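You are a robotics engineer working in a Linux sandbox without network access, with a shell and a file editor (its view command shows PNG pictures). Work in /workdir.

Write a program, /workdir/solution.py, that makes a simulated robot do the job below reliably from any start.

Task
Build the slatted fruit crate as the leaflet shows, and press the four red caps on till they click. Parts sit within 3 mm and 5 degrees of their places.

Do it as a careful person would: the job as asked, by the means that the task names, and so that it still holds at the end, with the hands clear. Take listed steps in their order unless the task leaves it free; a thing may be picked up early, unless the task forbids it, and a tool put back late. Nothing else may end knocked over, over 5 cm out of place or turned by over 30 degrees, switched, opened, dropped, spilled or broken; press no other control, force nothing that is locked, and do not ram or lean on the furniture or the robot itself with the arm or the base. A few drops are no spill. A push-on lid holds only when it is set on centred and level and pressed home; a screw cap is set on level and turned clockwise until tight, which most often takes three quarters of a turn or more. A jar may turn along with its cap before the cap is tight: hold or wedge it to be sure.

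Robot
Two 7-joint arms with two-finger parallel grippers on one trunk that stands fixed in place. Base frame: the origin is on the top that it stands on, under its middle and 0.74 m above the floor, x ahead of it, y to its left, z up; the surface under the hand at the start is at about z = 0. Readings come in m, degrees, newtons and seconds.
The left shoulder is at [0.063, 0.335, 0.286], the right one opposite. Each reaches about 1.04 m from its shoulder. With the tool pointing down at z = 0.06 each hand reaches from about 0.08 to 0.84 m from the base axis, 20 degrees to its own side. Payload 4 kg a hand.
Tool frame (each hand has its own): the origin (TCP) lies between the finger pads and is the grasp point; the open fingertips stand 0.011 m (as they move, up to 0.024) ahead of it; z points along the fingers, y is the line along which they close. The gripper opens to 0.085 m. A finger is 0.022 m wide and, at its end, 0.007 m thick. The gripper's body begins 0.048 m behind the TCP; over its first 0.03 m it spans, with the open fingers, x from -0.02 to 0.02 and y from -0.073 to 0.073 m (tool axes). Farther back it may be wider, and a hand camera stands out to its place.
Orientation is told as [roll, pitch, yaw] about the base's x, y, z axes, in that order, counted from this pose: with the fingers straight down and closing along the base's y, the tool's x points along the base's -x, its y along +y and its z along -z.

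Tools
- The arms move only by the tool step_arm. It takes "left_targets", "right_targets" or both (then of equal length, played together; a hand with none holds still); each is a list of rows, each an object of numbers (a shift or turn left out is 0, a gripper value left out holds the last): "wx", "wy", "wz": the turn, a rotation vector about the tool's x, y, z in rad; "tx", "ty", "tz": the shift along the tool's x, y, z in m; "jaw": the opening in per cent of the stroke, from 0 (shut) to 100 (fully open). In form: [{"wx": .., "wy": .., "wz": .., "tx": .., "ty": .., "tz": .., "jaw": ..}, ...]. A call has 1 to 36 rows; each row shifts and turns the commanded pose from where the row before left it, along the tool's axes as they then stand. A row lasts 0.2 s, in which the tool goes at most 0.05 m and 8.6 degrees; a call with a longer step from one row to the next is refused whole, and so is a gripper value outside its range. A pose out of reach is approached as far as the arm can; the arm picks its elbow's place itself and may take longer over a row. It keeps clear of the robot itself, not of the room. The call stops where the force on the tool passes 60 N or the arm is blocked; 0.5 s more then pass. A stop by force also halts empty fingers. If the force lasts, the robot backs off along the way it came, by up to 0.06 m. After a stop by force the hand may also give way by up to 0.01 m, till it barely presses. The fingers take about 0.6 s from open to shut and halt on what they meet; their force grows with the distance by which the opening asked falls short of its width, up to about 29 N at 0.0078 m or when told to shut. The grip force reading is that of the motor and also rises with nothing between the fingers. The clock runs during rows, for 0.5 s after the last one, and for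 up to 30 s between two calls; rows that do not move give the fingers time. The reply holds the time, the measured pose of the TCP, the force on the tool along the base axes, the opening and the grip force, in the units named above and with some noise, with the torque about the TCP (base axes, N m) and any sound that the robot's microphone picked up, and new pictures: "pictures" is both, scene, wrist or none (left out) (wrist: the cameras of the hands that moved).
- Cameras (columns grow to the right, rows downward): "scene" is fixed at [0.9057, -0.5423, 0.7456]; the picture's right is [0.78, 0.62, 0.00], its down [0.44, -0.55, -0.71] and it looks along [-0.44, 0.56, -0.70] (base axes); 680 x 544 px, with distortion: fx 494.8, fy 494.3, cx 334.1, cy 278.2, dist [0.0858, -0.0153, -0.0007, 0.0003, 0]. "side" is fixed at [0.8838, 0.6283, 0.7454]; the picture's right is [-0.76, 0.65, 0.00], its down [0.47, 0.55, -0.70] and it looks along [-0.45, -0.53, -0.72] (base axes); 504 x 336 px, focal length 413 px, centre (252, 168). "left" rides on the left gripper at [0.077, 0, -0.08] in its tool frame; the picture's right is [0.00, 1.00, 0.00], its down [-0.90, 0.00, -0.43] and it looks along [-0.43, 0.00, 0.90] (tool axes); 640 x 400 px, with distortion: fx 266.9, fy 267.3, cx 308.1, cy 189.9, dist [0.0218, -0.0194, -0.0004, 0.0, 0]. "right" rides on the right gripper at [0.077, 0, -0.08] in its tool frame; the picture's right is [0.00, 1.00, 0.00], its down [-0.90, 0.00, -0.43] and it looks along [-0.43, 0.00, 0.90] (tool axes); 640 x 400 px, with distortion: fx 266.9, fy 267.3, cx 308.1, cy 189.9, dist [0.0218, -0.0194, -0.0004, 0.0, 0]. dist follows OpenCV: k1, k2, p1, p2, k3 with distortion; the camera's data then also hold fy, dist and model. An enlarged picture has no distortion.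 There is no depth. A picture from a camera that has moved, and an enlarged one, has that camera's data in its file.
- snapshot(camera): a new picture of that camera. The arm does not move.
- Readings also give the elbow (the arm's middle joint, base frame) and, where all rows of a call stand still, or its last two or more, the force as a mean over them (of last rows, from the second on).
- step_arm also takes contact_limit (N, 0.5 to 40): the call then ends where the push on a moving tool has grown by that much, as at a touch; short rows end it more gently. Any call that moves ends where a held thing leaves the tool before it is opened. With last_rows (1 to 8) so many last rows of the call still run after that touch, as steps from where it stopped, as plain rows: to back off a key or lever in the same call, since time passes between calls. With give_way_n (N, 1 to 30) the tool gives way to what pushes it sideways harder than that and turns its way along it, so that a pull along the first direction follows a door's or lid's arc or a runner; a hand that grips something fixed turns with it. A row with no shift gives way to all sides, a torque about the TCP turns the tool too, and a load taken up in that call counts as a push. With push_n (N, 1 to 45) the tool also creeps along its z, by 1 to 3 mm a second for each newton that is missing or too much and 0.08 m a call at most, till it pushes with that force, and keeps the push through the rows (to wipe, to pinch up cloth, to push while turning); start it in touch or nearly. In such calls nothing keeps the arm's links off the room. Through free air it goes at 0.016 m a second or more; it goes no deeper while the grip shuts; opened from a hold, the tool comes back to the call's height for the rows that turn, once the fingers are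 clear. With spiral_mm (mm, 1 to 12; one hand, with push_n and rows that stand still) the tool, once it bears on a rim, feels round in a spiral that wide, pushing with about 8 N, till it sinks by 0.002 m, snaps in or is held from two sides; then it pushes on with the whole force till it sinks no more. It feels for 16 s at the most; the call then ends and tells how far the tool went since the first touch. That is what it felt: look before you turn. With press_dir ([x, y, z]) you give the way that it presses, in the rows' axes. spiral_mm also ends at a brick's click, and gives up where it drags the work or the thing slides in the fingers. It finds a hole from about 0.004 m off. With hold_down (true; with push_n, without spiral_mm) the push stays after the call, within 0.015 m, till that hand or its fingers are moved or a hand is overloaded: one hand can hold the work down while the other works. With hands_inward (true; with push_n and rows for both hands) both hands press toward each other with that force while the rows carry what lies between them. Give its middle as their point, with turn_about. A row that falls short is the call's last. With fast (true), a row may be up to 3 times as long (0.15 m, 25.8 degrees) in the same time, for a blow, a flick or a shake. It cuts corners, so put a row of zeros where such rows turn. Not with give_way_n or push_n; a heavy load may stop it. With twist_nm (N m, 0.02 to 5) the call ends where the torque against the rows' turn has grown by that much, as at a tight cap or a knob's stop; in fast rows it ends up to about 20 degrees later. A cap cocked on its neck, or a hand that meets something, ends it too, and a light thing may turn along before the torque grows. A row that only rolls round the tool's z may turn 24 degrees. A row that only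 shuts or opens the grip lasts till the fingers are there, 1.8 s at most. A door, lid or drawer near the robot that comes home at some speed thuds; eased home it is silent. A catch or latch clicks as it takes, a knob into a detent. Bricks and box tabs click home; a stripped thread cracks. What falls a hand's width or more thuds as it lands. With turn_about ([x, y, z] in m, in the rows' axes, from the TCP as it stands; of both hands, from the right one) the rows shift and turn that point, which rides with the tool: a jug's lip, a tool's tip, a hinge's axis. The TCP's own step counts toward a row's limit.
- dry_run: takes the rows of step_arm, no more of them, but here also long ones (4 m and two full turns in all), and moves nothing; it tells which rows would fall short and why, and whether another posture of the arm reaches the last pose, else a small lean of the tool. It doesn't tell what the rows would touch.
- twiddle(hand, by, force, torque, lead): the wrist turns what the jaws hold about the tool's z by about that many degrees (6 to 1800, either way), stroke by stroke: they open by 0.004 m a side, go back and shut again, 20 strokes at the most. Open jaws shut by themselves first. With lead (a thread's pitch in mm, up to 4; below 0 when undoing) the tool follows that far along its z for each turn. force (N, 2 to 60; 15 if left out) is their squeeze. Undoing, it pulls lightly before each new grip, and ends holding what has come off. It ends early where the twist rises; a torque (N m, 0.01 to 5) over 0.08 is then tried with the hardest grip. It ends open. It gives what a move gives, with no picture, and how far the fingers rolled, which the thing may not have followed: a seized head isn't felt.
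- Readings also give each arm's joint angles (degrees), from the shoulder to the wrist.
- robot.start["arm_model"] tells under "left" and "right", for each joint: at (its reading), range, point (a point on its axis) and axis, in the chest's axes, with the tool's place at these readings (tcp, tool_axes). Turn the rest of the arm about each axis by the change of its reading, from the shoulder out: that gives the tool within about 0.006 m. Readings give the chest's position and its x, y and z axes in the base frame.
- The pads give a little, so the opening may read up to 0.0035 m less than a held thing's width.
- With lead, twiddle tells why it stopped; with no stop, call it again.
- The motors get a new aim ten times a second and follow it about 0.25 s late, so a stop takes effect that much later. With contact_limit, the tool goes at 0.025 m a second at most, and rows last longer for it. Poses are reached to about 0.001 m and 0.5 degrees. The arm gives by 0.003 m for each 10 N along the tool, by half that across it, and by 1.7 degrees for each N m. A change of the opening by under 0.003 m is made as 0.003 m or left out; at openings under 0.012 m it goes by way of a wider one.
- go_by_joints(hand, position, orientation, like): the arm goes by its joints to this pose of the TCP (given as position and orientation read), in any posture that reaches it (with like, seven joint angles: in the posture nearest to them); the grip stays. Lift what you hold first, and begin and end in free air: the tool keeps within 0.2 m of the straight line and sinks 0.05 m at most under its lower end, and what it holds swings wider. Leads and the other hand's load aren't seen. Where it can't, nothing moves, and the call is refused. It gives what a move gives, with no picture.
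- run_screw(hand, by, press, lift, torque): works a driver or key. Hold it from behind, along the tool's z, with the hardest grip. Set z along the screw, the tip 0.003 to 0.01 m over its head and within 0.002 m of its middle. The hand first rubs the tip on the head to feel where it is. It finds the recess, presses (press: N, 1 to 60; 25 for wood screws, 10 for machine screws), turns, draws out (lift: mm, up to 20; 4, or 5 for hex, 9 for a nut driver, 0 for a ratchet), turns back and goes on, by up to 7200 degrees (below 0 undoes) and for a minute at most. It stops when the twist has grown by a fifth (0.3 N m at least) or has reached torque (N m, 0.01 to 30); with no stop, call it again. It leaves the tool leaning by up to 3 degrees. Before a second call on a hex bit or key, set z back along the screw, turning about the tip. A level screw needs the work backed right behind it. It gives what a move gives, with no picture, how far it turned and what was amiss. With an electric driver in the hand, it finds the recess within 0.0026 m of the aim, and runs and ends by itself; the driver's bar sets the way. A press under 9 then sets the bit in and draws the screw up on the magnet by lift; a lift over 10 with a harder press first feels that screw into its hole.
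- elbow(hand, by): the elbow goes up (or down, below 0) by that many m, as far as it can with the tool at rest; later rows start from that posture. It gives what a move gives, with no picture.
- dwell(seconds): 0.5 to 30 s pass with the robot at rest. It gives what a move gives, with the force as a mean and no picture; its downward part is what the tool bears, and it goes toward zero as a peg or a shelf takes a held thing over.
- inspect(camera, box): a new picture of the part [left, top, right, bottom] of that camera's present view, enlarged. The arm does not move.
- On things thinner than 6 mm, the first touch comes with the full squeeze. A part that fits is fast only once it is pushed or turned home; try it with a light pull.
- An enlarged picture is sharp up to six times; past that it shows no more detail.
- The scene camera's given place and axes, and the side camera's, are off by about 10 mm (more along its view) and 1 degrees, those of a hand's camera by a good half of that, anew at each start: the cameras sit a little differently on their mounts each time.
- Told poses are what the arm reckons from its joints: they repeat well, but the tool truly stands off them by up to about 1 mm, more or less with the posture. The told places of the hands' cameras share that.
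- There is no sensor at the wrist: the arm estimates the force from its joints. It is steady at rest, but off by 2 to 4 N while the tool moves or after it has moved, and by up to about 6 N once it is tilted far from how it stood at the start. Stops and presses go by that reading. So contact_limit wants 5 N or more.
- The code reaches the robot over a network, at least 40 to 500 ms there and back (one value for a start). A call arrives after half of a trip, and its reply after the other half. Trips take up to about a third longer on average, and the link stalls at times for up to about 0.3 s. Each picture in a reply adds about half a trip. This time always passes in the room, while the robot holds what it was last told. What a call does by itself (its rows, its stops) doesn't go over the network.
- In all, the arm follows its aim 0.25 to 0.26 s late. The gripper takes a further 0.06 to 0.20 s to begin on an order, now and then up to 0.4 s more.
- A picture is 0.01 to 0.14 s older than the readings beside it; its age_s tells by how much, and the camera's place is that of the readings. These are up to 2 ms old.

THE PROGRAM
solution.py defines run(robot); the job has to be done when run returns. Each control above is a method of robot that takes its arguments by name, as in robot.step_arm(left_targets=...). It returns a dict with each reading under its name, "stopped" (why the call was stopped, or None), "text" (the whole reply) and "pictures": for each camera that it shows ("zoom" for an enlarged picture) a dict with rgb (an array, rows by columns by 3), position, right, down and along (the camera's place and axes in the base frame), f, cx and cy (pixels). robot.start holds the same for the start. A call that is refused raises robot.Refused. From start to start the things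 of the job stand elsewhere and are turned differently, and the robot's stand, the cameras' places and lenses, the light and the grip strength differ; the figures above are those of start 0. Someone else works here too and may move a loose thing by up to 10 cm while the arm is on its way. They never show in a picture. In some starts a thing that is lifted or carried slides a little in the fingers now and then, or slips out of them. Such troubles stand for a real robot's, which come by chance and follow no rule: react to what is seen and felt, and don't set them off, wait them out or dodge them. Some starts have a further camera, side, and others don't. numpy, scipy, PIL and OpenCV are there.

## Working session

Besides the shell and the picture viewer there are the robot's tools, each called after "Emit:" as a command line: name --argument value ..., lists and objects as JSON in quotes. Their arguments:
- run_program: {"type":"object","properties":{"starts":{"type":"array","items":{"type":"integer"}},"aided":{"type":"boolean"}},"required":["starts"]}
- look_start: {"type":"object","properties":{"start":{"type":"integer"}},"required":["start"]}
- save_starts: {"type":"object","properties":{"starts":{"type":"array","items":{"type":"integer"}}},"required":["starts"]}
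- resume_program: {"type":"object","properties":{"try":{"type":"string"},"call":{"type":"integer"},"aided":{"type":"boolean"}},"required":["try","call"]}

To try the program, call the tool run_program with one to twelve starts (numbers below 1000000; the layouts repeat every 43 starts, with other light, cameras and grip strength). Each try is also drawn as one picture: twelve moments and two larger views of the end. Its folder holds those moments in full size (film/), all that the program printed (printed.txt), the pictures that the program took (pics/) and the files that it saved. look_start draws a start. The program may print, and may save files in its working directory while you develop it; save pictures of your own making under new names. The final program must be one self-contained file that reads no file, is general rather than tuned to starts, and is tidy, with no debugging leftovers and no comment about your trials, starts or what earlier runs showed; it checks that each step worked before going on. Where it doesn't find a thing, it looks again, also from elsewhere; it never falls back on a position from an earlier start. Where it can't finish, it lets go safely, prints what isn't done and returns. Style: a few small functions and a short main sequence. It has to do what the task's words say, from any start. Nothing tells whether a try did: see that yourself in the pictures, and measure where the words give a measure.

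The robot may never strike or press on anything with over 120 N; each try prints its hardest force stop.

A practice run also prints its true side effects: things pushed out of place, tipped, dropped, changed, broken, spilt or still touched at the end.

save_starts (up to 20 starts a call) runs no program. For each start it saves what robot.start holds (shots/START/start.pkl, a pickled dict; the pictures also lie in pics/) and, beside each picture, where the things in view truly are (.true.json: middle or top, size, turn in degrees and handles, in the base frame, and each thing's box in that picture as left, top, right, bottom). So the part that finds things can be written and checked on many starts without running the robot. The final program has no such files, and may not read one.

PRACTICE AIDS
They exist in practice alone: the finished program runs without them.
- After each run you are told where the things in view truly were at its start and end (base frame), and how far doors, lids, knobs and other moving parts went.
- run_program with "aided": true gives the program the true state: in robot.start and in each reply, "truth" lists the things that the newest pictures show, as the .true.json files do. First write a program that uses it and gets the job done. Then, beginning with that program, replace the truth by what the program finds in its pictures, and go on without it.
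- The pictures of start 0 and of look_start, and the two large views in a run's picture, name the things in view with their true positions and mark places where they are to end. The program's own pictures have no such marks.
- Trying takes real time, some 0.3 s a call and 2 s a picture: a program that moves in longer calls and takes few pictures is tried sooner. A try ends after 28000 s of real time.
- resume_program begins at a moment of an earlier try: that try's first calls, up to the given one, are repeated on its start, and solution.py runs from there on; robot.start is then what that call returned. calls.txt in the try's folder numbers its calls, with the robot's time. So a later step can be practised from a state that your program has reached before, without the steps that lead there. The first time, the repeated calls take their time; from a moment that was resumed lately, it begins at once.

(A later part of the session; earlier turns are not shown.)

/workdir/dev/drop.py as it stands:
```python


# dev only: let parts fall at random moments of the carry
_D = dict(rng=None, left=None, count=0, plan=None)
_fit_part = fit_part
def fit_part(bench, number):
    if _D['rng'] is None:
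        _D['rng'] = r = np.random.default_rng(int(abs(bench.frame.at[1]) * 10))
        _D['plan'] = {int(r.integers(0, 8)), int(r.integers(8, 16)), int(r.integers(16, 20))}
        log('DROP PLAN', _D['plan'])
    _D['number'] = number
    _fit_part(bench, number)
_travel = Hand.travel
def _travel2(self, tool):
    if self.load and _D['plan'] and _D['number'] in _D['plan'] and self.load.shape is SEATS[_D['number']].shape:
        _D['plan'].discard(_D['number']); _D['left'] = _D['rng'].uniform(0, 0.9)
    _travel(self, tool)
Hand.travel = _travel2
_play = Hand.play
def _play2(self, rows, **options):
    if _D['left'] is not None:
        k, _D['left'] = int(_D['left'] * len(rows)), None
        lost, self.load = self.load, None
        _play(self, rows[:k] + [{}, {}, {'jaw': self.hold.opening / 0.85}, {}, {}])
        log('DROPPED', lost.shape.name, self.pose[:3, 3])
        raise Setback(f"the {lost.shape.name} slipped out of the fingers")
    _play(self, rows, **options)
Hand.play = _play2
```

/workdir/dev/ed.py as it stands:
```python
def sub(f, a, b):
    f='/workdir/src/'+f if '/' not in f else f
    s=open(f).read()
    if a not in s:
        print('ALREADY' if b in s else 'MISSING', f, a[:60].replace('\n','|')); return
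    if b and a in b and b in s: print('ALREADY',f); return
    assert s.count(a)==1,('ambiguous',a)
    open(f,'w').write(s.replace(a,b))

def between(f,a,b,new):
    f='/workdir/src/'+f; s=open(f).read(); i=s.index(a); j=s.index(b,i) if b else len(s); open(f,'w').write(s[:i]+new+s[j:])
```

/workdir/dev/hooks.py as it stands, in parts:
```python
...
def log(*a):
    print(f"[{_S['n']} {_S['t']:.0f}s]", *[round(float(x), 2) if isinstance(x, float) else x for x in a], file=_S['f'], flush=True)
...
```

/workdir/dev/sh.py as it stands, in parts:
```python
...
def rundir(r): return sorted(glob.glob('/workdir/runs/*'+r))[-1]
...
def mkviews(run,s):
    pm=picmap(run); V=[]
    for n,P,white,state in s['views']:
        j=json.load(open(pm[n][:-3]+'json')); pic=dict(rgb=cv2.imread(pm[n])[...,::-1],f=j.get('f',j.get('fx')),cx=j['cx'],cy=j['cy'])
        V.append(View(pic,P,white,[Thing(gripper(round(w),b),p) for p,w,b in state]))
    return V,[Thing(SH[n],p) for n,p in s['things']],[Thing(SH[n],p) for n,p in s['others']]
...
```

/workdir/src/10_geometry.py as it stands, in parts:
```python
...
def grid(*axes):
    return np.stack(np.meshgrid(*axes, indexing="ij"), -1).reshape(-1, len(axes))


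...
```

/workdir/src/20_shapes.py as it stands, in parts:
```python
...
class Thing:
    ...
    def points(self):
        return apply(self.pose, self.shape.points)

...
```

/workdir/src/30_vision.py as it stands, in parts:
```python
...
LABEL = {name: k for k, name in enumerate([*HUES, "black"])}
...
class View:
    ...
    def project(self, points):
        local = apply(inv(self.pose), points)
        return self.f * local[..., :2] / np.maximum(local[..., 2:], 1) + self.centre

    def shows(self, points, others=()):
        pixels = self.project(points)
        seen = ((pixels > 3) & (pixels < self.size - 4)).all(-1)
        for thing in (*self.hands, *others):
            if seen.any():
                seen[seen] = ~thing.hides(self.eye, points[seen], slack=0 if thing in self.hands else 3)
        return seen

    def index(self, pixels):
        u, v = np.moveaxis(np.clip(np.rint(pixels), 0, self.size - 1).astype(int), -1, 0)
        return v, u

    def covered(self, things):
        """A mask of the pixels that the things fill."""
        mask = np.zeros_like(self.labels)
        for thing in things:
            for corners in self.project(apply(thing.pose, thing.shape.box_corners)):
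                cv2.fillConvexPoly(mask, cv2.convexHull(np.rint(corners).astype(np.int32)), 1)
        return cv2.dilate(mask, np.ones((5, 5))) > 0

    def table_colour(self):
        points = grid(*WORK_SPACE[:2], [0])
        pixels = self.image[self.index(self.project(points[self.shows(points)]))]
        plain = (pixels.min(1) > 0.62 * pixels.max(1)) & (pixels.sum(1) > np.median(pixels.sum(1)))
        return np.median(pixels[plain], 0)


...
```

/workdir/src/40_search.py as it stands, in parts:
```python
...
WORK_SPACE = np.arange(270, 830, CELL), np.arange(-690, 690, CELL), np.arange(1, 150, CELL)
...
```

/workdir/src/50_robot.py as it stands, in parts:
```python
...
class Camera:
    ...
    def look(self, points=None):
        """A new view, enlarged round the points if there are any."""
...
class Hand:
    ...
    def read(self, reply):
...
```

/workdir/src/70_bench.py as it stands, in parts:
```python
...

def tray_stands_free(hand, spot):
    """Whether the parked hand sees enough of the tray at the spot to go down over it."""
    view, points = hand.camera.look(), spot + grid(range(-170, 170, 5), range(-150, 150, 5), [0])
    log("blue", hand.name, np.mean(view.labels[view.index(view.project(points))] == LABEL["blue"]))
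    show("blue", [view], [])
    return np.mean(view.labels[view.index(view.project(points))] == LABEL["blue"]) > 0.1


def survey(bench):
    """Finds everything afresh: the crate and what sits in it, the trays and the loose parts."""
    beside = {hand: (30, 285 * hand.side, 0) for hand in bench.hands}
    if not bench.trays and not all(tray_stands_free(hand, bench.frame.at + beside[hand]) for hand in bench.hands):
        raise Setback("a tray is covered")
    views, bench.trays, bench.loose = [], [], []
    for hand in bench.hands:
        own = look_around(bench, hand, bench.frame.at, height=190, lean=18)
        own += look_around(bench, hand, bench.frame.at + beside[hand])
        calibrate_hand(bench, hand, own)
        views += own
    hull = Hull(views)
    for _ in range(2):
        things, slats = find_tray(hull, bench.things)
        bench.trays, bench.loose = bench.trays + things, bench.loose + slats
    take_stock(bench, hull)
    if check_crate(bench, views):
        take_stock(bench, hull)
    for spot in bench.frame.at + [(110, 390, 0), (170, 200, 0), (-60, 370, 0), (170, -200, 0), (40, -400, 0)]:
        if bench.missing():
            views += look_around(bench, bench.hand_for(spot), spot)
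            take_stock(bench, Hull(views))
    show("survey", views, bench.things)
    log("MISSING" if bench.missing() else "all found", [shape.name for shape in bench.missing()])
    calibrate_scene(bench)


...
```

View /workdir/v/a.png

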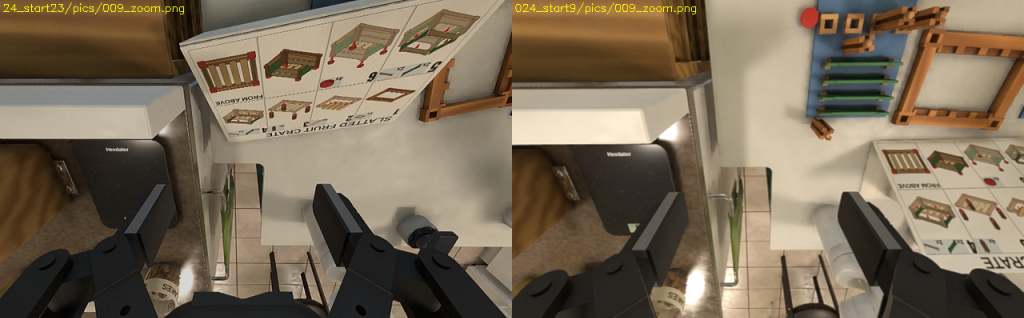

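```bash
cd /workdir && export OMP_NUM_THREADS=1; cat > /tmp/e3.py <<'EOF'
exec(open('/workdir/dev/ed.py').read())
between('70_bench.py','def tray_stands_free(','def survey(','''def tray_stands_free(view, spot):
    """Whether a view from high up shows enough of the tray at the spot for a hand to go down over it."""
    labels = view.labels[view.pixels(spot + grid(range(-170, 170, 5), range(-150, 150, 5), [0]))]
    log("blue", np.mean(labels == LABEL["blue"]), len(labels))
    return np.sum(labels == LABEL["blue"]) >= 0.06 * len(labels)


''')
sub('70_bench.py','''    if not bench.trays and not all(tray_stands_free(hand, bench.frame.at + beside[hand]) for hand in bench.hands):
''','''    if not (bench.trays or all(tray_stands_free(hand.camera.look(), bench.frame.at + beside[hand]) for hand in beside)):
''')
sub('30_vision.py','''        points = grid(*WORK_SPACE[:2], [0])
        pixels = self.image[self.index(self.project(points[self.shows(points)]))]
''','''        pixels = self.image[self.pixels(grid(*WORK_SPACE[:2], [0]))]
''')
sub('30_vision.py','''    def covered(self, things):''','''    def pixels(self, points):
        """The index of the pixels in which any of the points are seen."""
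        return self.index(self.project(points[self.shows(points)]))

    def covered(self, things):''')
EOF
python3 /tmp/e3.py; ./mk; V=1 python3 - <<'EOF'
exec(open('/workdir/dev/sh.py').read())
for s,f in {23:(523,42),66:(523,41),9:(464,72),14:(511,-158),26:(489,-38),28:(523,-37),3:(495,-84),6:(470,-69)}.items():
    run=rundir(f'024_start{s}'); print(s)
    for sh,side in zip(shows(run),(-1,1)):
        tray_stands_free(mkviews(run,sh)[0][0],np.array([f[0]+30,f[1]+285*side,0]))
EOF
```

```text
23
blue 0.29 2896
blue 0.01 2940
66
blue 0.28 2880
blue 0.01 2940
9
blue 0.25 3600
blue 0.32 3614
14
blue 0.36 3060
blue 0.39 3000
26
blue 0.26 3300
blue 0.37 3300
28
blue 0.31 2940
blue 0.44 2927
3
blue 0.29 3240
blue 0.44 3240
6
blue 0.26 3540
blue 0.29 3540
```

```bash
cd /workdir && ./mk dev/drop.py
```

```text
(no output)
```

Emit:
run_program --starts '[23,24,25,26,27,28,29,43,53,55,56,63]'

```text
start 23: the program ran to its end; ended at 28 s after 21 calls; force stops 0; side effects: none; picture: runs/025_start23/film.png
truly, at the start (base frame, m): crate bottom frame middle [0.523, 0.042, 0.01], turned -168.0 degrees; floor slat middle [0.623, -0.306, 0.02], turned 90.0 degrees; corner post middle [0.528, 0.196, 0.013], turned -25.0 degrees; long side slat middle [0.51, -0.225, 0.028], turned 90.0 degrees; green end slat middle [0.509, 0.33, 0.028], turned 90.0 degrees; floor slat middle [0.623, -0.252, 0.02], turned 90.0 degrees; corner post middle [0.534, 0.358, 0.044], turned -164.0 degrees; long side slat middle [0.475, -0.225, 0.028], turned 90.0 degrees; green end slat middle [0.475, 0.33, 0.028], turned 90.0 degrees; floor slat middle [0.623, -0.198, 0.02], turned 90.0 degrees; long side slat middle [0.44, -0.225, 0.028], turned 90.0 degrees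; green end slat middle [0.44, 0.33, 0.028], turned 90.0 degrees; floor slat middle [0.623, -0.144, 0.02], turned 90.0 degrees; long side slat middle [0.405, -0.225, 0.028], turned 90.0 degrees; post cap middle [0.712, 0.144, 0.007], turned 6.0 degrees; post cap middle [0.668, 0.3, 0.015], turned 93.0 degrees
truly, at the end (base frame, m): crate bottom frame middle [0.523, 0.042, 0.01], turned -168.0 degrees; floor slat middle [0.623, -0.306, 0.02], turned 90.0 degrees; corner post middle [0.528, 0.196, 0.013], turned -25.0 degrees; long side slat middle [0.51, -0.225, 0.028], turned 90.0 degrees; green end slat middle [0.509, 0.33, 0.028], turned 90.0 degrees; floor slat middle [0.623, -0.252, 0.02], turned 90.0 degrees; corner post middle [0.534, 0.358, 0.044], turned -164.0 degrees; long side slat middle [0.475, -0.225, 0.028], turned 90.0 degrees; green end slat middle [0.475, 0.33, 0.028], turned 90.0 degrees; floor slat middle [0.623, -0.198, 0.02], turned 90.0 degrees; corner post middle [0.585, 0.356, 0.062], turned 90.0 degrees; long side slat middle [0.44, -0.225, 0.028], turned 90.0 degrees; green end slat middle [0.44, 0.33, 0.028], turned 90.0 degrees; floor slat middle [0.623, -0.144, 0.02], turned 90.0 degrees; long side slat middle [0.405, -0.225, 0.028], turned 90.0 degrees; post cap middle [0.712, 0.144, 0.007], turned 6.0 degrees
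Setback: a tray is covered
Setback: a tray is covered
Setback: a tray is covered
Setback: a tray is covered
Setback: a tray is covered
Setback: a tray is covered
Setback: a tray is covered
Setback: a tray is covered
Not done: 4 of the 4 floor slats
Not done: 4 of the 4 posts
Not done: 4 of the 4 green slats
Not done: 4 of the 4 long slats
Not done: 4 of the 4 caps

start 24: the program ran to its end; ended at 3425 s after 1271 calls; force stops 0; side effects: none; picture: runs/025_start24/film.png
truly, at the start (base frame, m): crate bottom frame middle [0.547, -0.047, 0.01], turned 92.0 degrees; floor slat middle [0.618, -0.4, 0.02], turned 95.0 degrees; corner post middle [0.513, 0.12, 0.052], turned -85.0 degrees; long side slat middle [0.498, -0.329, 0.028], turned 95.0 degrees; green end slat middle [0.51, 0.23, 0.028], turned 90.0 degrees; floor slat middle [0.613, -0.346, 0.02], turned 95.0 degrees; corner post middle [0.585, 0.204, 0.062], turned 90.0 degrees; long side slat middle [0.463, -0.332, 0.028], turned 95.0 degrees; green end slat middle [0.475, 0.23, 0.028], turned 90.0 degrees; floor slat middle [0.608, -0.292, 0.02], turned 95.0 degrees; corner post middle [0.541, 0.416, 0.013], turned 176.0 degrees; long side slat middle [0.428, -0.335, 0.028], turned 95.0 degrees; green end slat middle [0.44, 0.23, 0.028], turned 90.0 degrees; floor slat middle [0.603, -0.238, 0.02], turned 95.0 degrees; corner post middle [0.609, 0.357, 0.052], turned 57.0 degrees; long side slat middle [0.393, -0.338, 0.028], turned 95.0 degrees
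truly, at the end (base frame, m): crate bottom frame middle [0.547, -0.047, 0.01], turned 92.0 degrees; floor slat middle [0.545, 0.029, 0.016], turned 92.0 degrees; corner post middle [0.631, 0.071, 0.058], turned -88.0 degrees; long side slat middle [0.634, -0.044, 0.08], turned -89.0 degrees; green end slat middle [0.552, -0.162, 0.08], turned 2.0 degrees; floor slat middle [0.547, -0.022, 0.016], turned 92.0 degrees; corner post middle [0.457, 0.065, 0.058], turned 92.0 degrees; long side slat middle [0.461, -0.05, 0.08], turned -88.0 degrees; green end slat middle [0.544, 0.068, 0.08], turned -178.0 degrees; floor slat middle [0.548, -0.072, 0.016], turned 92.0 degrees; corner post middle [0.638, -0.159, 0.058], turned 92.0 degrees; long side slat middle [0.634, -0.044, 0.04], turned -88.0 degrees; green end slat middle [0.551, -0.162, 0.04], turned 2.0 degrees; floor slat middle [0.55, -0.122, 0.016], turned 92.0 degrees; corner post middle [0.464, -0.164, 0.058], turned 92.0 degrees; long side slat middle [0.461, -0.05, 0.04], turned -88.0 degrees
Setback: the floor slat slipped out of the fingers
Setback: the fingers missed the floor slat
Setback: the fingers missed the floor slat
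Setback: the post is no longer where it was
Setback: the green slat slipped out of the fingers
Setback: the cap slipped out of the fingers
Setback: there is no way to get a cap to its seat
Setback: there is no way to get a cap to its seat
Setback: there is no way to get a cap to its seat
Setback: there is no way to get a cap to its seat
Setback: there is no way to get a cap to its seat
Setback: there is no way to get a cap to its seat
Setback: there is no way to get a cap to its seat
Setback: there is no way to get a cap to its seat
Not done: 1 of the 4 caps

start 25: the program ran to its end; ended at 2356 s after 1020 calls; force stops 0; side effects: none; picture: runs/025_start25/film.png
truly, at the start (base frame, m): crate bottom frame middle [0.546, 0.018, 0.01], turned 0.0 degrees; floor slat middle [0.623, -0.306, 0.02], turned 90.0 degrees; corner post middle [0.499, 0.178, 0.013], turned 84.0 degrees; long side slat middle [0.51, -0.225, 0.028], turned 90.0 degrees; green end slat middle [0.51, 0.33, 0.028], turned 90.0 degrees; floor slat middle [0.623, -0.252, 0.02], turned 90.0 degrees; corner post middle [0.54, 0.32, 0.06], turned -4.0 degrees; long side slat middle [0.475, -0.225, 0.028], turned 90.0 degrees; green end slat middle [0.475, 0.33, 0.028], turned 90.0 degrees; floor slat middle [0.623, -0.198, 0.02], turned 90.0 degrees; corner post middle [0.58, 0.454, 0.052], turned 175.0 degrees; long side slat middle [0.44, -0.225, 0.028], turned 90.0 degrees; green end slat middle [0.44, 0.33, 0.028], turned 90.0 degrees; floor slat middle [0.623, -0.144, 0.02], turned 90.0 degrees; corner post middle [0.553, 0.402, 0.06], turned -99.0 degrees; long side slat middle [0.405, -0.225, 0.028], turned 90.0 degrees
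truly, at the end (base frame, m): crate bottom frame middle [0.547, 0.018, 0.01], turned 0.0 degrees; floor slat middle [0.622, 0.019, 0.016], turned -180.0 degrees; corner post middle [0.433, -0.069, 0.058], turned -180.0 degrees; long side slat middle [0.547, 0.105, 0.08], turned 0.0 degrees; green end slat middle [0.433, 0.018, 0.04], turned 90.0 degrees; floor slat middle [0.572, 0.018, 0.016], turned -180.0 degrees; corner post middle [0.662, 0.106, 0.058], turned 0.0 degrees; long side slat middle [0.548, -0.068, 0.08], turned 0.0 degrees; green end slat middle [0.433, 0.018, 0.08], turned 90.0 degrees; floor slat middle [0.522, 0.018, 0.016], turned -179.0 degrees; corner post middle [0.432, 0.105, 0.058], turned -179.0 degrees; long side slat middle [0.548, -0.069, 0.04], turned 0.0 degrees; green end slat middle [0.663, 0.019, 0.04], turned 90.0 degrees; floor slat middle [0.473, 0.018, 0.016], turned -180.0 degrees; corner post middle [0.663, -0.068, 0.058], turned -90.0 degrees; long side slat middle [0.548, 0.106, 0.04], turned 0.0 degrees
Setback: the post slipped out of the fingers
Setback: the long slat slipped out of the fingers
Setback: the long slat slipped out of the fingers
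Setback: the cap slipped out of the fingers

start 26: the program ran to its end; ended at 2598 s after 1114 calls; force stops 0; side effects: none; picture: runs/025_start26/film.png
truly, at the start (base frame, m): crate bottom frame middle [0.489, -0.038, 0.01], turned 91.0 degrees; floor slat middle [0.623, -0.406, 0.02], turned 90.0 degrees; corner post middle [0.684, 0.137, 0.021], turned 103.0 degrees; long side slat middle [0.51, -0.325, 0.028], turned 90.0 degrees; green end slat middle [0.51, 0.23, 0.028], turned 90.0 degrees; floor slat middle [0.623, -0.352, 0.02], turned 90.0 degrees; corner post middle [0.552, 0.212, 0.06], turned -106.0 degrees; long side slat middle [0.475, -0.325, 0.028], turned 90.0 degrees; green end slat middle [0.475, 0.23, 0.028], turned 90.0 degrees; floor slat middle [0.623, -0.298, 0.02], turned 90.0 degrees; corner post middle [0.663, 0.271, 0.021], turned -95.0 degrees; long side slat middle [0.44, -0.325, 0.028], turned 90.0 degrees; green end slat middle [0.44, 0.23, 0.028], turned 90.0 degrees; floor slat middle [0.623, -0.244, 0.02], turned 90.0 degrees; corner post middle [0.684, 0.362, 0.052], turned -77.0 degrees; long side slat middle [0.405, -0.325, 0.028], turned 90.0 degrees
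truly, at the end (base frame, m): crate bottom frame middle [0.49, -0.038, 0.01], turned 91.0 degrees; floor slat middle [0.489, 0.037, 0.016], turned 91.0 degrees; corner post middle [0.405, -0.154, 0.058], turned -89.0 degrees; long side slat middle [0.577, -0.037, 0.04], turned -89.0 degrees; green end slat middle [0.492, -0.153, 0.08], turned -179.0 degrees; floor slat middle [0.489, -0.013, 0.016], turned 91.0 degrees; corner post middle [0.401, 0.075, 0.058], turned -89.0 degrees; long side slat middle [0.577, -0.037, 0.08], turned -89.0 degrees; green end slat middle [0.488, 0.076, 0.08], turned -179.0 degrees; floor slat middle [0.492, -0.113, 0.016], turned -89.0 degrees; corner post middle [0.579, -0.151, 0.058], turned -179.0 degrees; long side slat middle [0.404, -0.039, 0.04], turned 91.0 degrees; green end slat middle [0.492, -0.153, 0.04], turned -179.0 degrees; floor slat middle [0.49, -0.063, 0.016], turned 91.0 degrees; corner post middle [0.575, 0.078, 0.058], turned -89.0 degrees; long side slat middle [0.403, -0.04, 0.08], turned 91.0 degrees
Setback: the floor slat slipped out of the fingers
Setback: the long slat does not go into its seat
Setback: the fingers missed the long slat
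Setback: the long slat slipped out of the fingers
Setback: the cap slipped out of the fingers

start 27: the program ran to its end; ended at 2488 s after 988 calls; force stops 0; side effects: none; picture: runs/025_start27/film.png
truly, at the start (base frame, m): crate bottom frame middle [0.51, 0.056, 0.01], turned -180.0 degrees; floor slat middle [0.573, -0.306, 0.02], turned 90.0 degrees; corner post middle [0.5, 0.237, 0.06], turned 70.0 degrees; long side slat middle [0.46, -0.225, 0.028], turned 90.0 degrees; green end slat middle [0.46, 0.33, 0.028], turned 90.0 degrees; floor slat middle [0.573, -0.252, 0.02], turned 90.0 degrees; corner post middle [0.323, 0.348, 0.052], turned 18.0 degrees; long side slat middle [0.425, -0.225, 0.028], turned 90.0 degrees; green end slat middle [0.425, 0.33, 0.028], turned 90.0 degrees; floor slat middle [0.573, -0.198, 0.02], turned 90.0 degrees; corner post middle [0.495, 0.365, 0.06], turned 103.0 degrees; long side slat middle [0.39, -0.225, 0.028], turned 90.0 degrees; green end slat middle [0.39, 0.33, 0.028], turned 90.0 degrees; floor slat middle [0.573, -0.144, 0.02], turned 90.0 degrees; corner post middle [0.563, 0.514, 0.013], turned -22.0 degrees; long side slat middle [0.355, -0.225, 0.028], turned 90.0 degrees
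truly, at the end (base frame, m): crate bottom frame middle [0.51, 0.055, 0.01], turned 180.0 degrees; floor slat middle [0.484, 0.056, 0.016], turned -180.0 degrees; corner post middle [0.625, 0.142, 0.058], turned 90.0 degrees; long side slat middle [0.51, 0.143, 0.08], turned 0.0 degrees; green end slat middle [0.332, 0.06, 0.003], turned 84.0 degrees; floor slat middle [0.435, 0.056, 0.016], turned 180.0 degrees; corner post middle [0.624, -0.032, 0.058], turned 90.0 degrees; long side slat middle [0.509, -0.032, 0.08], turned 0.0 degrees; green end slat middle [0.625, 0.054, 0.08], turned 90.0 degrees; floor slat middle [0.535, 0.055, 0.016], turned 180.0 degrees; corner post middle [0.394, -0.031, 0.058], turned -90.0 degrees; long side slat middle [0.509, -0.031, 0.04], turned 0.0 degrees; green end slat middle [0.394, 0.056, 0.04], turned 90.0 degrees; floor slat middle [0.585, 0.055, 0.016], turned 180.0 degrees; corner post middle [0.395, 0.143, 0.058], turned 180.0 degrees; long side slat middle [0.51, 0.142, 0.04], turned -180.0 degrees
Setback: the post slipped out of the fingers
Setback: the long slat slipped out of the fingers
Setback: the cap slipped out of the fingers

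start 28: the program ran to its end; ended at 1239 s after 432 calls; force stops 0; side effects: none; picture: runs/025_start28/film.png
truly, at the start (base frame, m): crate bottom frame middle [0.523, -0.037, 0.01], turned 87.0 degrees; floor slat middle [0.623, -0.406, 0.02], turned 90.0 degrees; corner post middle [0.585, 0.152, 0.062], turned 90.0 degrees; long side slat middle [0.51, -0.325, 0.028], turned 90.0 degrees; green end slat middle [0.51, 0.23, 0.028], turned 90.0 degrees; floor slat middle [0.623, -0.352, 0.02], turned 90.0 degrees; corner post middle [0.585, 0.204, 0.062], turned 90.0 degrees; long side slat middle [0.475, -0.325, 0.028], turned 90.0 degrees; green end slat middle [0.475, 0.23, 0.028], turned 90.0 degrees; floor slat middle [0.623, -0.298, 0.02], turned 90.0 degrees; corner post middle [0.681, 0.284, 0.021], turned 171.0 degrees; long side slat middle [0.44, -0.325, 0.028], turned 90.0 degrees; green end slat middle [0.44, 0.23, 0.028], turned 90.0 degrees; floor slat middle [0.623, -0.244, 0.02], turned 90.0 degrees; corner post middle [0.592, 0.344, 0.052], turned -146.0 degrees; long side slat middle [0.405, -0.325, 0.028], turned 90.0 degrees
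truly, at the end (base frame, m): crate bottom frame middle [0.523, -0.037, 0.01], turned 87.0 degrees; floor slat middle [0.519, -0.112, 0.016], turned 87.0 degrees; corner post middle [0.585, 0.152, 0.062], turned 90.0 degrees; long side slat middle [0.494, -0.336, 0.028], turned 86.0 degrees; green end slat middle [0.51, 0.23, 0.028], turned 90.0 degrees; floor slat middle [0.522, -0.062, 0.016], turned 87.0 degrees; corner post middle [0.585, 0.204, 0.062], turned 90.0 degrees; long side slat middle [0.458, -0.334, 0.028], turned 86.0 degrees; green end slat middle [0.475, 0.23, 0.028], turned 90.0 degrees; floor slat middle [0.581, -0.288, 0.018], turned 93.0 degrees; corner post middle [0.681, 0.284, 0.021], turned 171.0 degrees; long side slat middle [0.424, -0.332, 0.028], turned 86.0 degrees; green end slat middle [0.44, 0.23, 0.028], turned 90.0 degrees; floor slat middle [0.591, -0.255, 0.02], turned 93.0 degrees; corner post middle [0.592, 0.344, 0.052], turned -146.0 degrees; long side slat middle [0.389, -0.33, 0.028], turned 86.0 degrees
Setback: the floor slat slipped out of the fingers
Setback: the fingers missed the floor slat
Setback: the fingers missed the floor slat
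Setback: the fingers missed the floor slat
Setback: the fingers missed the floor slat
Setback: the fingers are blocked on their way to the floor slat
Setback: the fingers are blocked on their way to the floor slat
Setback: the fingers are blocked on their way to the floor slat
Not done: 2 of the 4 floor slats
Not done: 4 of the 4 posts
Not done: 4 of the 4 green slats
Not done: 4 of the 4 long slats
Not done: 4 of the 4 caps

start 29: the program ran to its end; ended at 3028 s after 1009 calls; force stops 0; side effects: none; picture: runs/025_start29/film.png
truly, at the start (base frame, m): crate bottom frame middle [0.476, 0.03, 0.01], turned 91.0 degrees; floor slat middle [0.623, -0.356, 0.02], turned 90.0 degrees; corner post middle [0.619, 0.112, 0.013], turned 172.0 degrees; long side slat middle [0.51, -0.275, 0.028], turned 90.0 degrees; green end slat middle [0.51, 0.28, 0.028], turned 90.0 degrees; floor slat middle [0.623, -0.302, 0.02], turned 90.0 degrees; corner post middle [0.547, 0.251, 0.06], turned 3.0 degrees; long side slat middle [0.475, -0.275, 0.028], turned 90.0 degrees; green end slat middle [0.475, 0.28, 0.028], turned 90.0 degrees; floor slat middle [0.623, -0.248, 0.02], turned 90.0 degrees; corner post middle [0.739, 0.25, 0.013], turned 159.0 degrees; long side slat middle [0.44, -0.275, 0.028], turned 90.0 degrees; green end slat middle [0.44, 0.28, 0.028], turned 90.0 degrees; floor slat middle [0.623, -0.194, 0.02], turned 90.0 degrees; corner post middle [0.532, 0.45, 0.013], turned -65.0 degrees; long side slat middle [0.405, -0.275, 0.028], turned 90.0 degrees
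truly, at the end (base frame, m): 
Setback: the floor slat slipped out of the fingers
Setback: there is no way to get a floor slat to its seat
Setback: there is no way to get a floor slat to its seat
Setback: there is no way to get a floor slat to its seat
Setback: there is no way to get a floor slat to its seat
Setback: there is no way to get a floor slat to its seat
Setback: the floor slat slipped out of the fingers
Setback: the green slat slipped out of the fingers
Setback: there is no way to get a floor slat to its seat
Setback: there is no way to get a floor slat to its seat
Setback: there is no way to get a floor slat to its seat
Setback: there is no way to get a floor slat to its seat
Setback: there is no way to get a floor slat to its seat
Setback: there is no way to get a floor slat to its seat
Setback: there is no way to get a floor slat to its seat
Setback: there is no way to get a floor slat to its seat
Not done: 1 of the 4 floor slats
Not done: 3 of the 4 green slats
Not done: 4 of the 4 long slats
Not done: 4 of the 4 caps

start 43: the program ran to its end; ended at 2629 s after 1062 calls; force stops 0; side effects: none; picture: runs/025_start43/film.png
truly, at the start (base frame, m): crate bottom frame middle [0.461, 0.019, 0.01], turned 100.0 degrees; floor slat middle [0.573, -0.356, 0.02], turned 90.0 degrees; corner post middle [0.631, 0.211, 0.021], turned -5.0 degrees; long side slat middle [0.46, -0.275, 0.028], turned 90.0 degrees; green end slat middle [0.46, 0.28, 0.028], turned 90.0 degrees; floor slat middle [0.573, -0.302, 0.02], turned 90.0 degrees; corner post middle [0.505, 0.288, 0.06], turned -84.0 degrees; long side slat middle [0.425, -0.275, 0.028], turned 90.0 degrees; green end slat middle [0.425, 0.28, 0.028], turned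 90.0 degrees; floor slat middle [0.573, -0.248, 0.02], turned 90.0 degrees; corner post middle [0.599, 0.409, 0.052], turned -133.0 degrees; long side slat middle [0.39, -0.275, 0.028], turned 90.0 degrees; green end slat middle [0.39, 0.28, 0.028], turned 90.0 degrees; floor slat middle [0.573, -0.194, 0.02], turned 90.0 degrees; corner post middle [0.546, 0.391, 0.052], turned -179.0 degrees; long side slat middle [0.355, -0.275, 0.028], turned 90.0 degrees
truly, at the end (base frame, m): 
Setback: the floor slat slipped out of the fingers
Setback: the green slat slipped out of the fingers
Setback: there is no way to get a long slat to its seat
Setback: the cap slipped out of the fingers

start 53: the program ran to its end; ended at 3001 s after 1086 calls; force stops 0; side effects: none; picture: runs/025_start53/film.png
truly, at the start (base frame, m): crate bottom frame middle [0.516, -0.08, 0.01], turned 86.0 degrees; floor slat middle [0.623, -0.456, 0.02], turned 90.0 degrees; corner post middle [0.585, 0.102, 0.062], turned 90.0 degrees; long side slat middle [0.51, -0.375, 0.028], turned 90.0 degrees; green end slat middle [0.51, 0.18, 0.028], turned 90.0 degrees; floor slat middle [0.623, -0.402, 0.02], turned 90.0 degrees; corner post middle [0.675, 0.308, 0.052], turned 79.0 degrees; long side slat middle [0.475, -0.375, 0.028], turned 90.0 degrees; green end slat middle [0.475, 0.18, 0.028], turned 90.0 degrees; floor slat middle [0.623, -0.348, 0.02], turned 90.0 degrees; corner post middle [0.544, 0.204, 0.06], turned 53.0 degrees; long side slat middle [0.44, -0.375, 0.028], turned 90.0 degrees; green end slat middle [0.44, 0.18, 0.028], turned 90.0 degrees; floor slat middle [0.623, -0.294, 0.02], turned 90.0 degrees; corner post middle [0.592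, 0.298, 0.052], turned -178.0 degrees; long side slat middle [0.405, -0.375, 0.028], turned 90.0 degrees
truly, at the end (base frame, m): crate bottom frame middle [0.516, -0.08, 0.01], turned 87.0 degrees; floor slat middle [0.515, -0.105, 0.016], turned 87.0 degrees; corner post middle [0.61, 0.029, 0.058], turned 87.0 degrees; long side slat middle [0.43, -0.075, 0.08], turned -94.0 degrees; green end slat middle [0.523, 0.035, 0.08], turned 176.0 degrees; floor slat middle [0.512, -0.154, 0.016], turned 86.0 degrees; corner post middle [0.423, -0.19, 0.058], turned 86.0 degrees; long side slat middle [0.603, -0.085, 0.04], turned -93.0 degrees; green end slat middle [0.51, -0.195, 0.04], turned -3.0 degrees; floor slat middle [0.517, -0.055, 0.016], turned 87.0 degrees; corner post middle [0.597, -0.2, 0.058], turned -3.0 degrees; long side slat middle [0.604, -0.085, 0.08], turned 87.0 degrees; green end slat middle [0.51, -0.195, 0.08], turned 177.0 degrees; floor slat middle [0.521, -0.005, 0.016], turned 87.0 degrees; corner post middle [0.437, 0.04, 0.058], turned 176.0 degrees; long side slat middle [0.43, -0.074, 0.04], turned -93.0 degrees
Setback: the post slipped out of the fingers
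Setback: the green slat slipped out of the fingers
Setback: the green slat slipped out of the fingers
Setback: the long slat slipped out of the fingers
Setback: the cap slipped out of the fingers
Setback: there is no way to get a cap to its seat

start 55: the program ran to its end; ended at 3356 s after 1220 calls; force stops 0; side effects: none; picture: runs/025_start55/film.png
truly, at the start (base frame, m): crate bottom frame middle [0.541, 0.029, 0.01], turned -172.0 degrees; floor slat middle [0.623, -0.306, 0.02], turned 90.0 degrees; corner post middle [0.526, 0.263, 0.05], turned 84.0 degrees; long side slat middle [0.51, -0.225, 0.028], turned 90.0 degrees; green end slat middle [0.509, 0.33, 0.028], turned 90.0 degrees; floor slat middle [0.623, -0.252, 0.02], turned 90.0 degrees; corner post middle [0.523, 0.442, 0.052], turned 15.0 degrees; long side slat middle [0.475, -0.225, 0.028], turned 90.0 degrees; green end slat middle [0.475, 0.33, 0.028], turned 90.0 degrees; floor slat middle [0.623, -0.198, 0.02], turned 90.0 degrees; corner post middle [0.676, 0.302, 0.021], turned -37.0 degrees; long side slat middle [0.44, -0.225, 0.028], turned 90.0 degrees; green end slat middle [0.44, 0.33, 0.028], turned 90.0 degrees; floor slat middle [0.623, -0.144, 0.02], turned 90.0 degrees; corner post middle [0.37, 0.371, 0.052], turned 73.0 degrees; long side slat middle [0.405, -0.225, 0.028], turned 90.0 degrees
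truly, at the end (base frame, m): crate bottom frame middle [0.541, 0.029, 0.01], turned -172.0 degrees; floor slat middle [0.467, 0.019, 0.016], turned -172.0 degrees; corner post middle [0.415, 0.099, 0.058], turned 98.0 degrees; long side slat middle [0.553, -0.056, 0.08], turned 8.0 degrees; green end slat middle [0.655, 0.045, 0.08], turned 98.0 degrees; floor slat middle [0.516, 0.026, 0.016], turned -172.0 degrees; corner post middle [0.439, -0.073, 0.058], turned 8.0 degrees; long side slat middle [0.528, 0.115, 0.08], turned -172.0 degrees; green end slat middle [0.427, 0.013, 0.08], turned 98.0 degrees; floor slat middle [0.566, 0.033, 0.016], turned -172.0 degrees; corner post middle [0.667, -0.041, 0.058], turned 97.0 degrees; long side slat middle [0.528, 0.115, 0.04], turned 8.0 degrees; green end slat middle [0.655, 0.045, 0.04], turned 98.0 degrees; floor slat middle [0.614, 0.039, 0.016], turned -172.0 degrees; corner post middle [0.642, 0.131, 0.058], turned 99.0 degrees; long side slat middle [0.553, -0.057, 0.04], turned 8.0 degrees
Setback: the post slipped out of the fingers
Setback: there is no way to get a post to its seat
Setback: the post is no longer where it was
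Setback: there is no way to get a post to its seat
Setback: there is no way to get a post to its seat
Setback: the long slat slipped out of the fingers
Setback: the cap slipped out of the fingers
Setback: the left arm did not get through

start 56: the program ran to its end; ended at 2609 s after 1040 calls; force stops 0; side effects: none; picture: runs/025_start56/film.png
truly, at the start (base frame, m): crate bottom frame middle [0.444, -0.076, 0.01], turned -175.0 degrees; floor slat middle [0.565, -0.406, 0.02], turned 93.0 degrees; corner post middle [0.66, 0.169, 0.025], turned -99.0 degrees; long side slat middle [0.449, -0.33, 0.028], turned 93.0 degrees; green end slat middle [0.46, 0.23, 0.028], turned 90.0 degrees; floor slat middle [0.563, -0.352, 0.02], turned 93.0 degrees; corner post middle [0.535, 0.204, 0.062], turned 90.0 degrees; long side slat middle [0.414, -0.332, 0.028], turned 93.0 degrees; green end slat middle [0.425, 0.23, 0.028], turned 90.0 degrees; floor slat middle [0.56, -0.298, 0.02], turned 93.0 degrees; corner post middle [0.47, 0.403, 0.013], turned 175.0 degrees; long side slat middle [0.379, -0.334, 0.028], turned 93.0 degrees; green end slat middle [0.39, 0.23, 0.028], turned 90.0 degrees; floor slat middle [0.558, -0.244, 0.02], turned 93.0 degrees; corner post middle [0.623, 0.307, 0.021], turned 172.0 degrees; long side slat middle [0.344, -0.335, 0.028], turned 93.0 degrees
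truly, at the end (base frame, m): crate bottom frame middle [0.445, -0.076, 0.01], turned -175.0 degrees; floor slat middle [0.519, -0.071, 0.016], turned -175.0 degrees; corner post middle [0.337, -0.172, 0.058], turned -175.0 degrees; long side slat middle [0.438, 0.01, 0.08], turned -175.0 degrees; green end slat middle [0.331, -0.086, 0.08], turned 95.0 degrees; floor slat middle [0.37, -0.082, 0.016], turned -176.0 degrees; corner post middle [0.553, 0.019, 0.058], turned 95.0 degrees; long side slat middle [0.452, -0.164, 0.04], turned -175.0 degrees; green end slat middle [0.331, -0.086, 0.04], turned 95.0 degrees; floor slat middle [0.42, -0.078, 0.016], turned -175.0 degrees; corner post middle [0.323, 0.001, 0.058], turned 5.0 degrees; long side slat middle [0.452, -0.163, 0.08], turned -175.0 degrees; green end slat middle [0.56, -0.068, 0.08], turned 94.0 degrees; floor slat middle [0.469, -0.074, 0.016], turned -175.0 degrees; corner post middle [0.567, -0.154, 0.058], turned -85.0 degrees; long side slat middle [0.438, 0.01, 0.04], turned -176.0 degrees
Setback: the floor slat slipped out of the fingers
Setback: the green slat slipped out of the fingers
Setback: the cap is no longer where it was
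Setback: the cap slipped out of the fingers

start 63: the program ran to its end; ended at 3082 s after 1153 calls; force stops 0; side effects: none; picture: runs/025_start63/film.png
truly, at the start (base frame, m): crate bottom frame middle [0.488, -0.129, 0.01], turned 87.0 degrees; floor slat middle [0.623, -0.506, 0.02], turned 90.0 degrees; corner post middle [0.545, 0.086, 0.021], turned 177.0 degrees; long side slat middle [0.51, -0.425, 0.028], turned 90.0 degrees; green end slat middle [0.509, 0.13, 0.028], turned 90.0 degrees; floor slat middle [0.623, -0.452, 0.02], turned 90.0 degrees; corner post middle [0.536, 0.242, 0.052], turned 120.0 degrees; long side slat middle [0.475, -0.425, 0.028], turned 90.0 degrees; green end slat middle [0.475, 0.13, 0.028], turned 90.0 degrees; floor slat middle [0.623, -0.398, 0.02], turned 90.0 degrees; corner post middle [0.585, 0.156, 0.062], turned 90.0 degrees; long side slat middle [0.44, -0.425, 0.028], turned 90.0 degrees; green end slat middle [0.44, 0.13, 0.028], turned 90.0 degrees; floor slat middle [0.623, -0.344, 0.02], turned 90.0 degrees; corner post middle [0.585, 0.208, 0.062], turned 90.0 degrees; long side slat middle [0.405, -0.425, 0.028], turned 90.0 degrees
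truly, at the end (base frame, m): crate bottom frame middle [0.489, -0.129, 0.01], turned 87.0 degrees; floor slat middle [0.493, -0.054, 0.016], turned 87.0 degrees; corner post middle [0.408, -0.01, 0.058], turned -3.0 degrees; long side slat middle [0.402, -0.125, 0.08], turned -93.0 degrees; green end slat middle [0.484, -0.244, 0.08], turned -3.0 degrees; floor slat middle [0.49, -0.104, 0.016], turned 87.0 degrees; corner post middle [0.582, -0.018, 0.058], turned 177.0 degrees; long side slat middle [0.577, -0.133, 0.08], turned -93.0 degrees; green end slat middle [0.494, -0.014, 0.08], turned 177.0 degrees; floor slat middle [0.487, -0.153, 0.016], turned 87.0 degrees; corner post middle [0.57, -0.248, 0.058], turned 87.0 degrees; long side slat middle [0.403, -0.124, 0.04], turned -93.0 degrees; green end slat middle [0.495, -0.014, 0.04], turned -3.0 degrees; floor slat middle [0.485, -0.203, 0.016], turned 87.0 degrees; corner post middle [0.397, -0.239, 0.058], turned 87.0 degrees; long side slat middle [0.576, -0.133, 0.04], turned -93.0 degrees
Setback: the post slipped out of the fingers
Setback: the green slat slipped out of the fingers
Setback: the cap slipped out of the fingers
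Setback: there is no way to get a cap to its seat
Setback: there is no way to get a cap to its seat
Setback: there is no way to get a cap to its seat
Setback: there is no way to get a cap to its seat
Setback: there is no way to get a cap to its seat
Setback: there is no way to get a cap to its seat
Setback: there is no way to get a cap to its seat
Setback: there is no way to get a cap to its seat
Not done: 1 of the 4 caps
```

```bash
cd /workdir; grep -n -E "plan|SETBACK|DROPPED|heard|MISSING|found" runs/025_start27/log.txt | cut -c1-90 | sed -n 1,60p; grep "check 12 " runs/025_start27/log.txt
```

```text
19:[33 78s] all found []
23:[41 136s] plan 0 9.34 [('right', 44, array([ 572.48, -144.07,   43.15]), 0.074713648043
33:[72 212s] plan 1 1.21 [('right', 44, array([ 572.5 , -198.25,   37.61]), 0.049505128796
44:[103 286s] plan 2 1.29 [('right', 44, array([ 572.33, -305.94,   37.29]), 0.05219453855
62:[140 368s] plan 3 8.68 [('right', 44, array([ 572.39, -252.17,   43.13]), 0.05916883795
79:[176 451s] plan 4 9.42 [('left', 38, array([494.67, 364.85, 100.28]), 12.60365048542036
82:[184 472s] DROPPED post [493.9 364.7 130. ]
83:[184 472s] SETBACK the post slipped out of the fingers
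115:[211 534s] all found []
118:[218 579s] plan 4 9.42 [('left', 38, array([500.  , 237.18, 100.63]), -19.605676189618
137:[254 657s] plan 5 12.2 [('left', 38, array([328.09, 349.39,  92.09]), 17.9502221779293
153:[286 730s] plan 6 21.89 [('left', 38, array([564.87, 518.66,  29.5 ]), 68.130458981926
173:[334 844s] plan 7 22.4 [('left', 38, array([490.24, 468.13,  33.58]), 96.6372998851756
197:[385 973s] plan 8 1.05 [('left', 18, array([355.16, 327.74,  48.37]), -90.013301410329
219:[421 1068s] plan 9 0.89 [('left', 18, array([389.42, 327.46,  48.11]), -89.94019779249
243:[458 1156s] plan 10 0.68 [('left', 18, array([ 354.85, -255.37,   47.85]), -90.0988916
267:[495 1249s] plan 11 0.22 [('right', 18, array([ 388.73, -195.48,   48.08]), 89.9545559
289:[529 1334s] plan 12 1.05 [('left', 18, array([424.14, 327.8 ,  47.8 ]), -89.8948118997
316:[565 1417s] plan 13 0.9 [('left', 18, array([459.07, 327.96,  48.15]), -89.92595995887
343:[601 1500s] plan 14 1.23 [('right', 18, array([ 424.25, -194.98,   47.78]), 89.9740809
346:[609 1527s] DROPPED long slat [500.6  30.3 174.3]
347:[609 1527s] SETBACK the long slat slipped out of the fingers
377:[636 1591s] all found []
380:[644 1642s] plan 14 1.24 [('right', 18, array([ 458.99, -195.  ,   48.39]), 90.1600326
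410:[682 1728s] plan 15 17.28 [('left', 42, array([485.93,  45.65,  45.25]), -0.0254138100
443:[734 1850s] plan 16 9.23 [('left', 48, array([612.83, 301.67,  34.21]), 52.70449540932
479:[772 1937s]   reply  heard: snap
499:[786 1975s] plan 17 7.87 [('left', 48, array([612.37, 354.06,  34.55]), 43.13681662477
529:[819 2057s]   reply  heard: snap
550:[834 2096s] plan 18 6.55 [('left', 48, array([611.81, 408.99,  34.35]), -18.5105993451
590:[874 2186s]   reply  heard: snap
612:[888 2219s] plan 19 11.95 [('left', 48, array([642.67, 211.49,  26.01]), -60.857217165
615:[896 2244s]   reply  heard: thud
616:[896 2244s] DROPPED cap [614.6 185.4 162.5]
617:[896 2244s] SETBACK the cap slipped out of the fingers
642:[923 2307s] all found []
645:[930 2344s] plan 19 23.4 [('left', 48, array([626.63, 201.32,  28.47]), -68.3955500663
683:[979 2465s]   reply  heard: snap
[559 1403s] check 12 0.89 [-0.07 -0.23  0.37  0.87  0.13 -0.1 ]
[594 1479s] check 12 0.92 [-0.01 -0.09  0.68  0.84  0.04 -0.07]
[636 1591s] check 12 0.72 [ 0.07  0.15  0.41  1.26 -0.32 -0.35]
[675 1709s] check 12 0.9 [ 0.05 -0.42  1.    0.48  0.26 -0.1 ]
[725 1821s] check 12 0.9 [-0.46 -0.15  0.59  0.97  0.08 -0.04]
[761 1911s] check 12 0.94 [ 0.15 -0.12  0.61  0.95  0.09  0.07]
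[780 1955s] check 12 0.92 [-0.19 -0.15  1.18  0.51  0.37 -0.47]
[812 2034s] check 12 0.89 [-0.12  0.16  0.5   0.4   0.37 -0.28]
[827 2074s] check 12 0.84 [-0.06  0.17  0.87  0.86  0.1  -0.18]
[866 2164s] check 12 0.82 [-0.36  0.34  0.65  0.85  0.2  -0.17]
[882 2203s] check 12 0.88 [-0.15  0.41  0.45  0.85  0.16 -0.2 ]
[923 2307s] check 12 0.7 [-0.15  0.39  0.65  1.4   0.09 -0.01]
[970 2440s] check 12 0.89 [ 0.01 -0.12  1.    0.44  0.22 -0.24]
[987 2482s] check 12 0.86 [-0.26  0.1   0.99  0.83  0.07 -0.2 ]
```

```bash
cd /workdir && export OMP_NUM_THREADS=1; C=3 S=0.7 python3 dev/sh.py 025_start27 987; cp v/a.png v/b.png; ls runs/025_start27/film | tail -5; ./L 025_start27 940 2000 "line_up|check"
```

```text
07_1147s.png
08_1417s.png
09_1746s.png
10_2040s.png
11_2488s.png
[946] grasp cap [498.63 2.02 230.32] 0.89
[948] jaw right 35.3 [-1.8 -3.7 -3. ]
[955] sight cap slip [-1.29 0.41 -2.98 -0.07 4.9 -0.01] [0.83 0.84 0.91 0.5 ]
[958] sight cap slip [-0.65 0.5 -2.78 -0.1 3.29 -0.02] [0.89 0.94 0.67 0.5 ]
[960] lower 7 [-0.32 0.24 0.1 ] [0.9 1.1 -1.4]
[961] lower 5.28 [1.67 -0.74 -2.69] [1.2 0.4 2.1]
[971] jaw right 0.0 [0.9 0.2 -2.2]
[974] reply stopped in row 16 (right hand): contact
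[974] lower 16 [0.49 -0.17 -6.7 ] [1.4 -1. -3.7]
[975] lower 3 [0.15 -0.16 -2.8 ] [1. -1.1 1.9]
[976] lower 3 [0.13 -0.07 -2.9 ] [0.7 -1.4 7.1]
[977] lower 3 [0.55 -0.07 -2.9 ] [-0.2 -1.7 11. ]
[978] lower 3 [0.15 -0.17 -2.9 ] [-0.6 -2.3 16.5]
[979] reply heard: snap
[979] lower 3 [-0.04 -0.22 -2.1 ] [-3.2 -3.3 22.2]
[988] DONE []
[988] end 3921 real s; cpu 394
```

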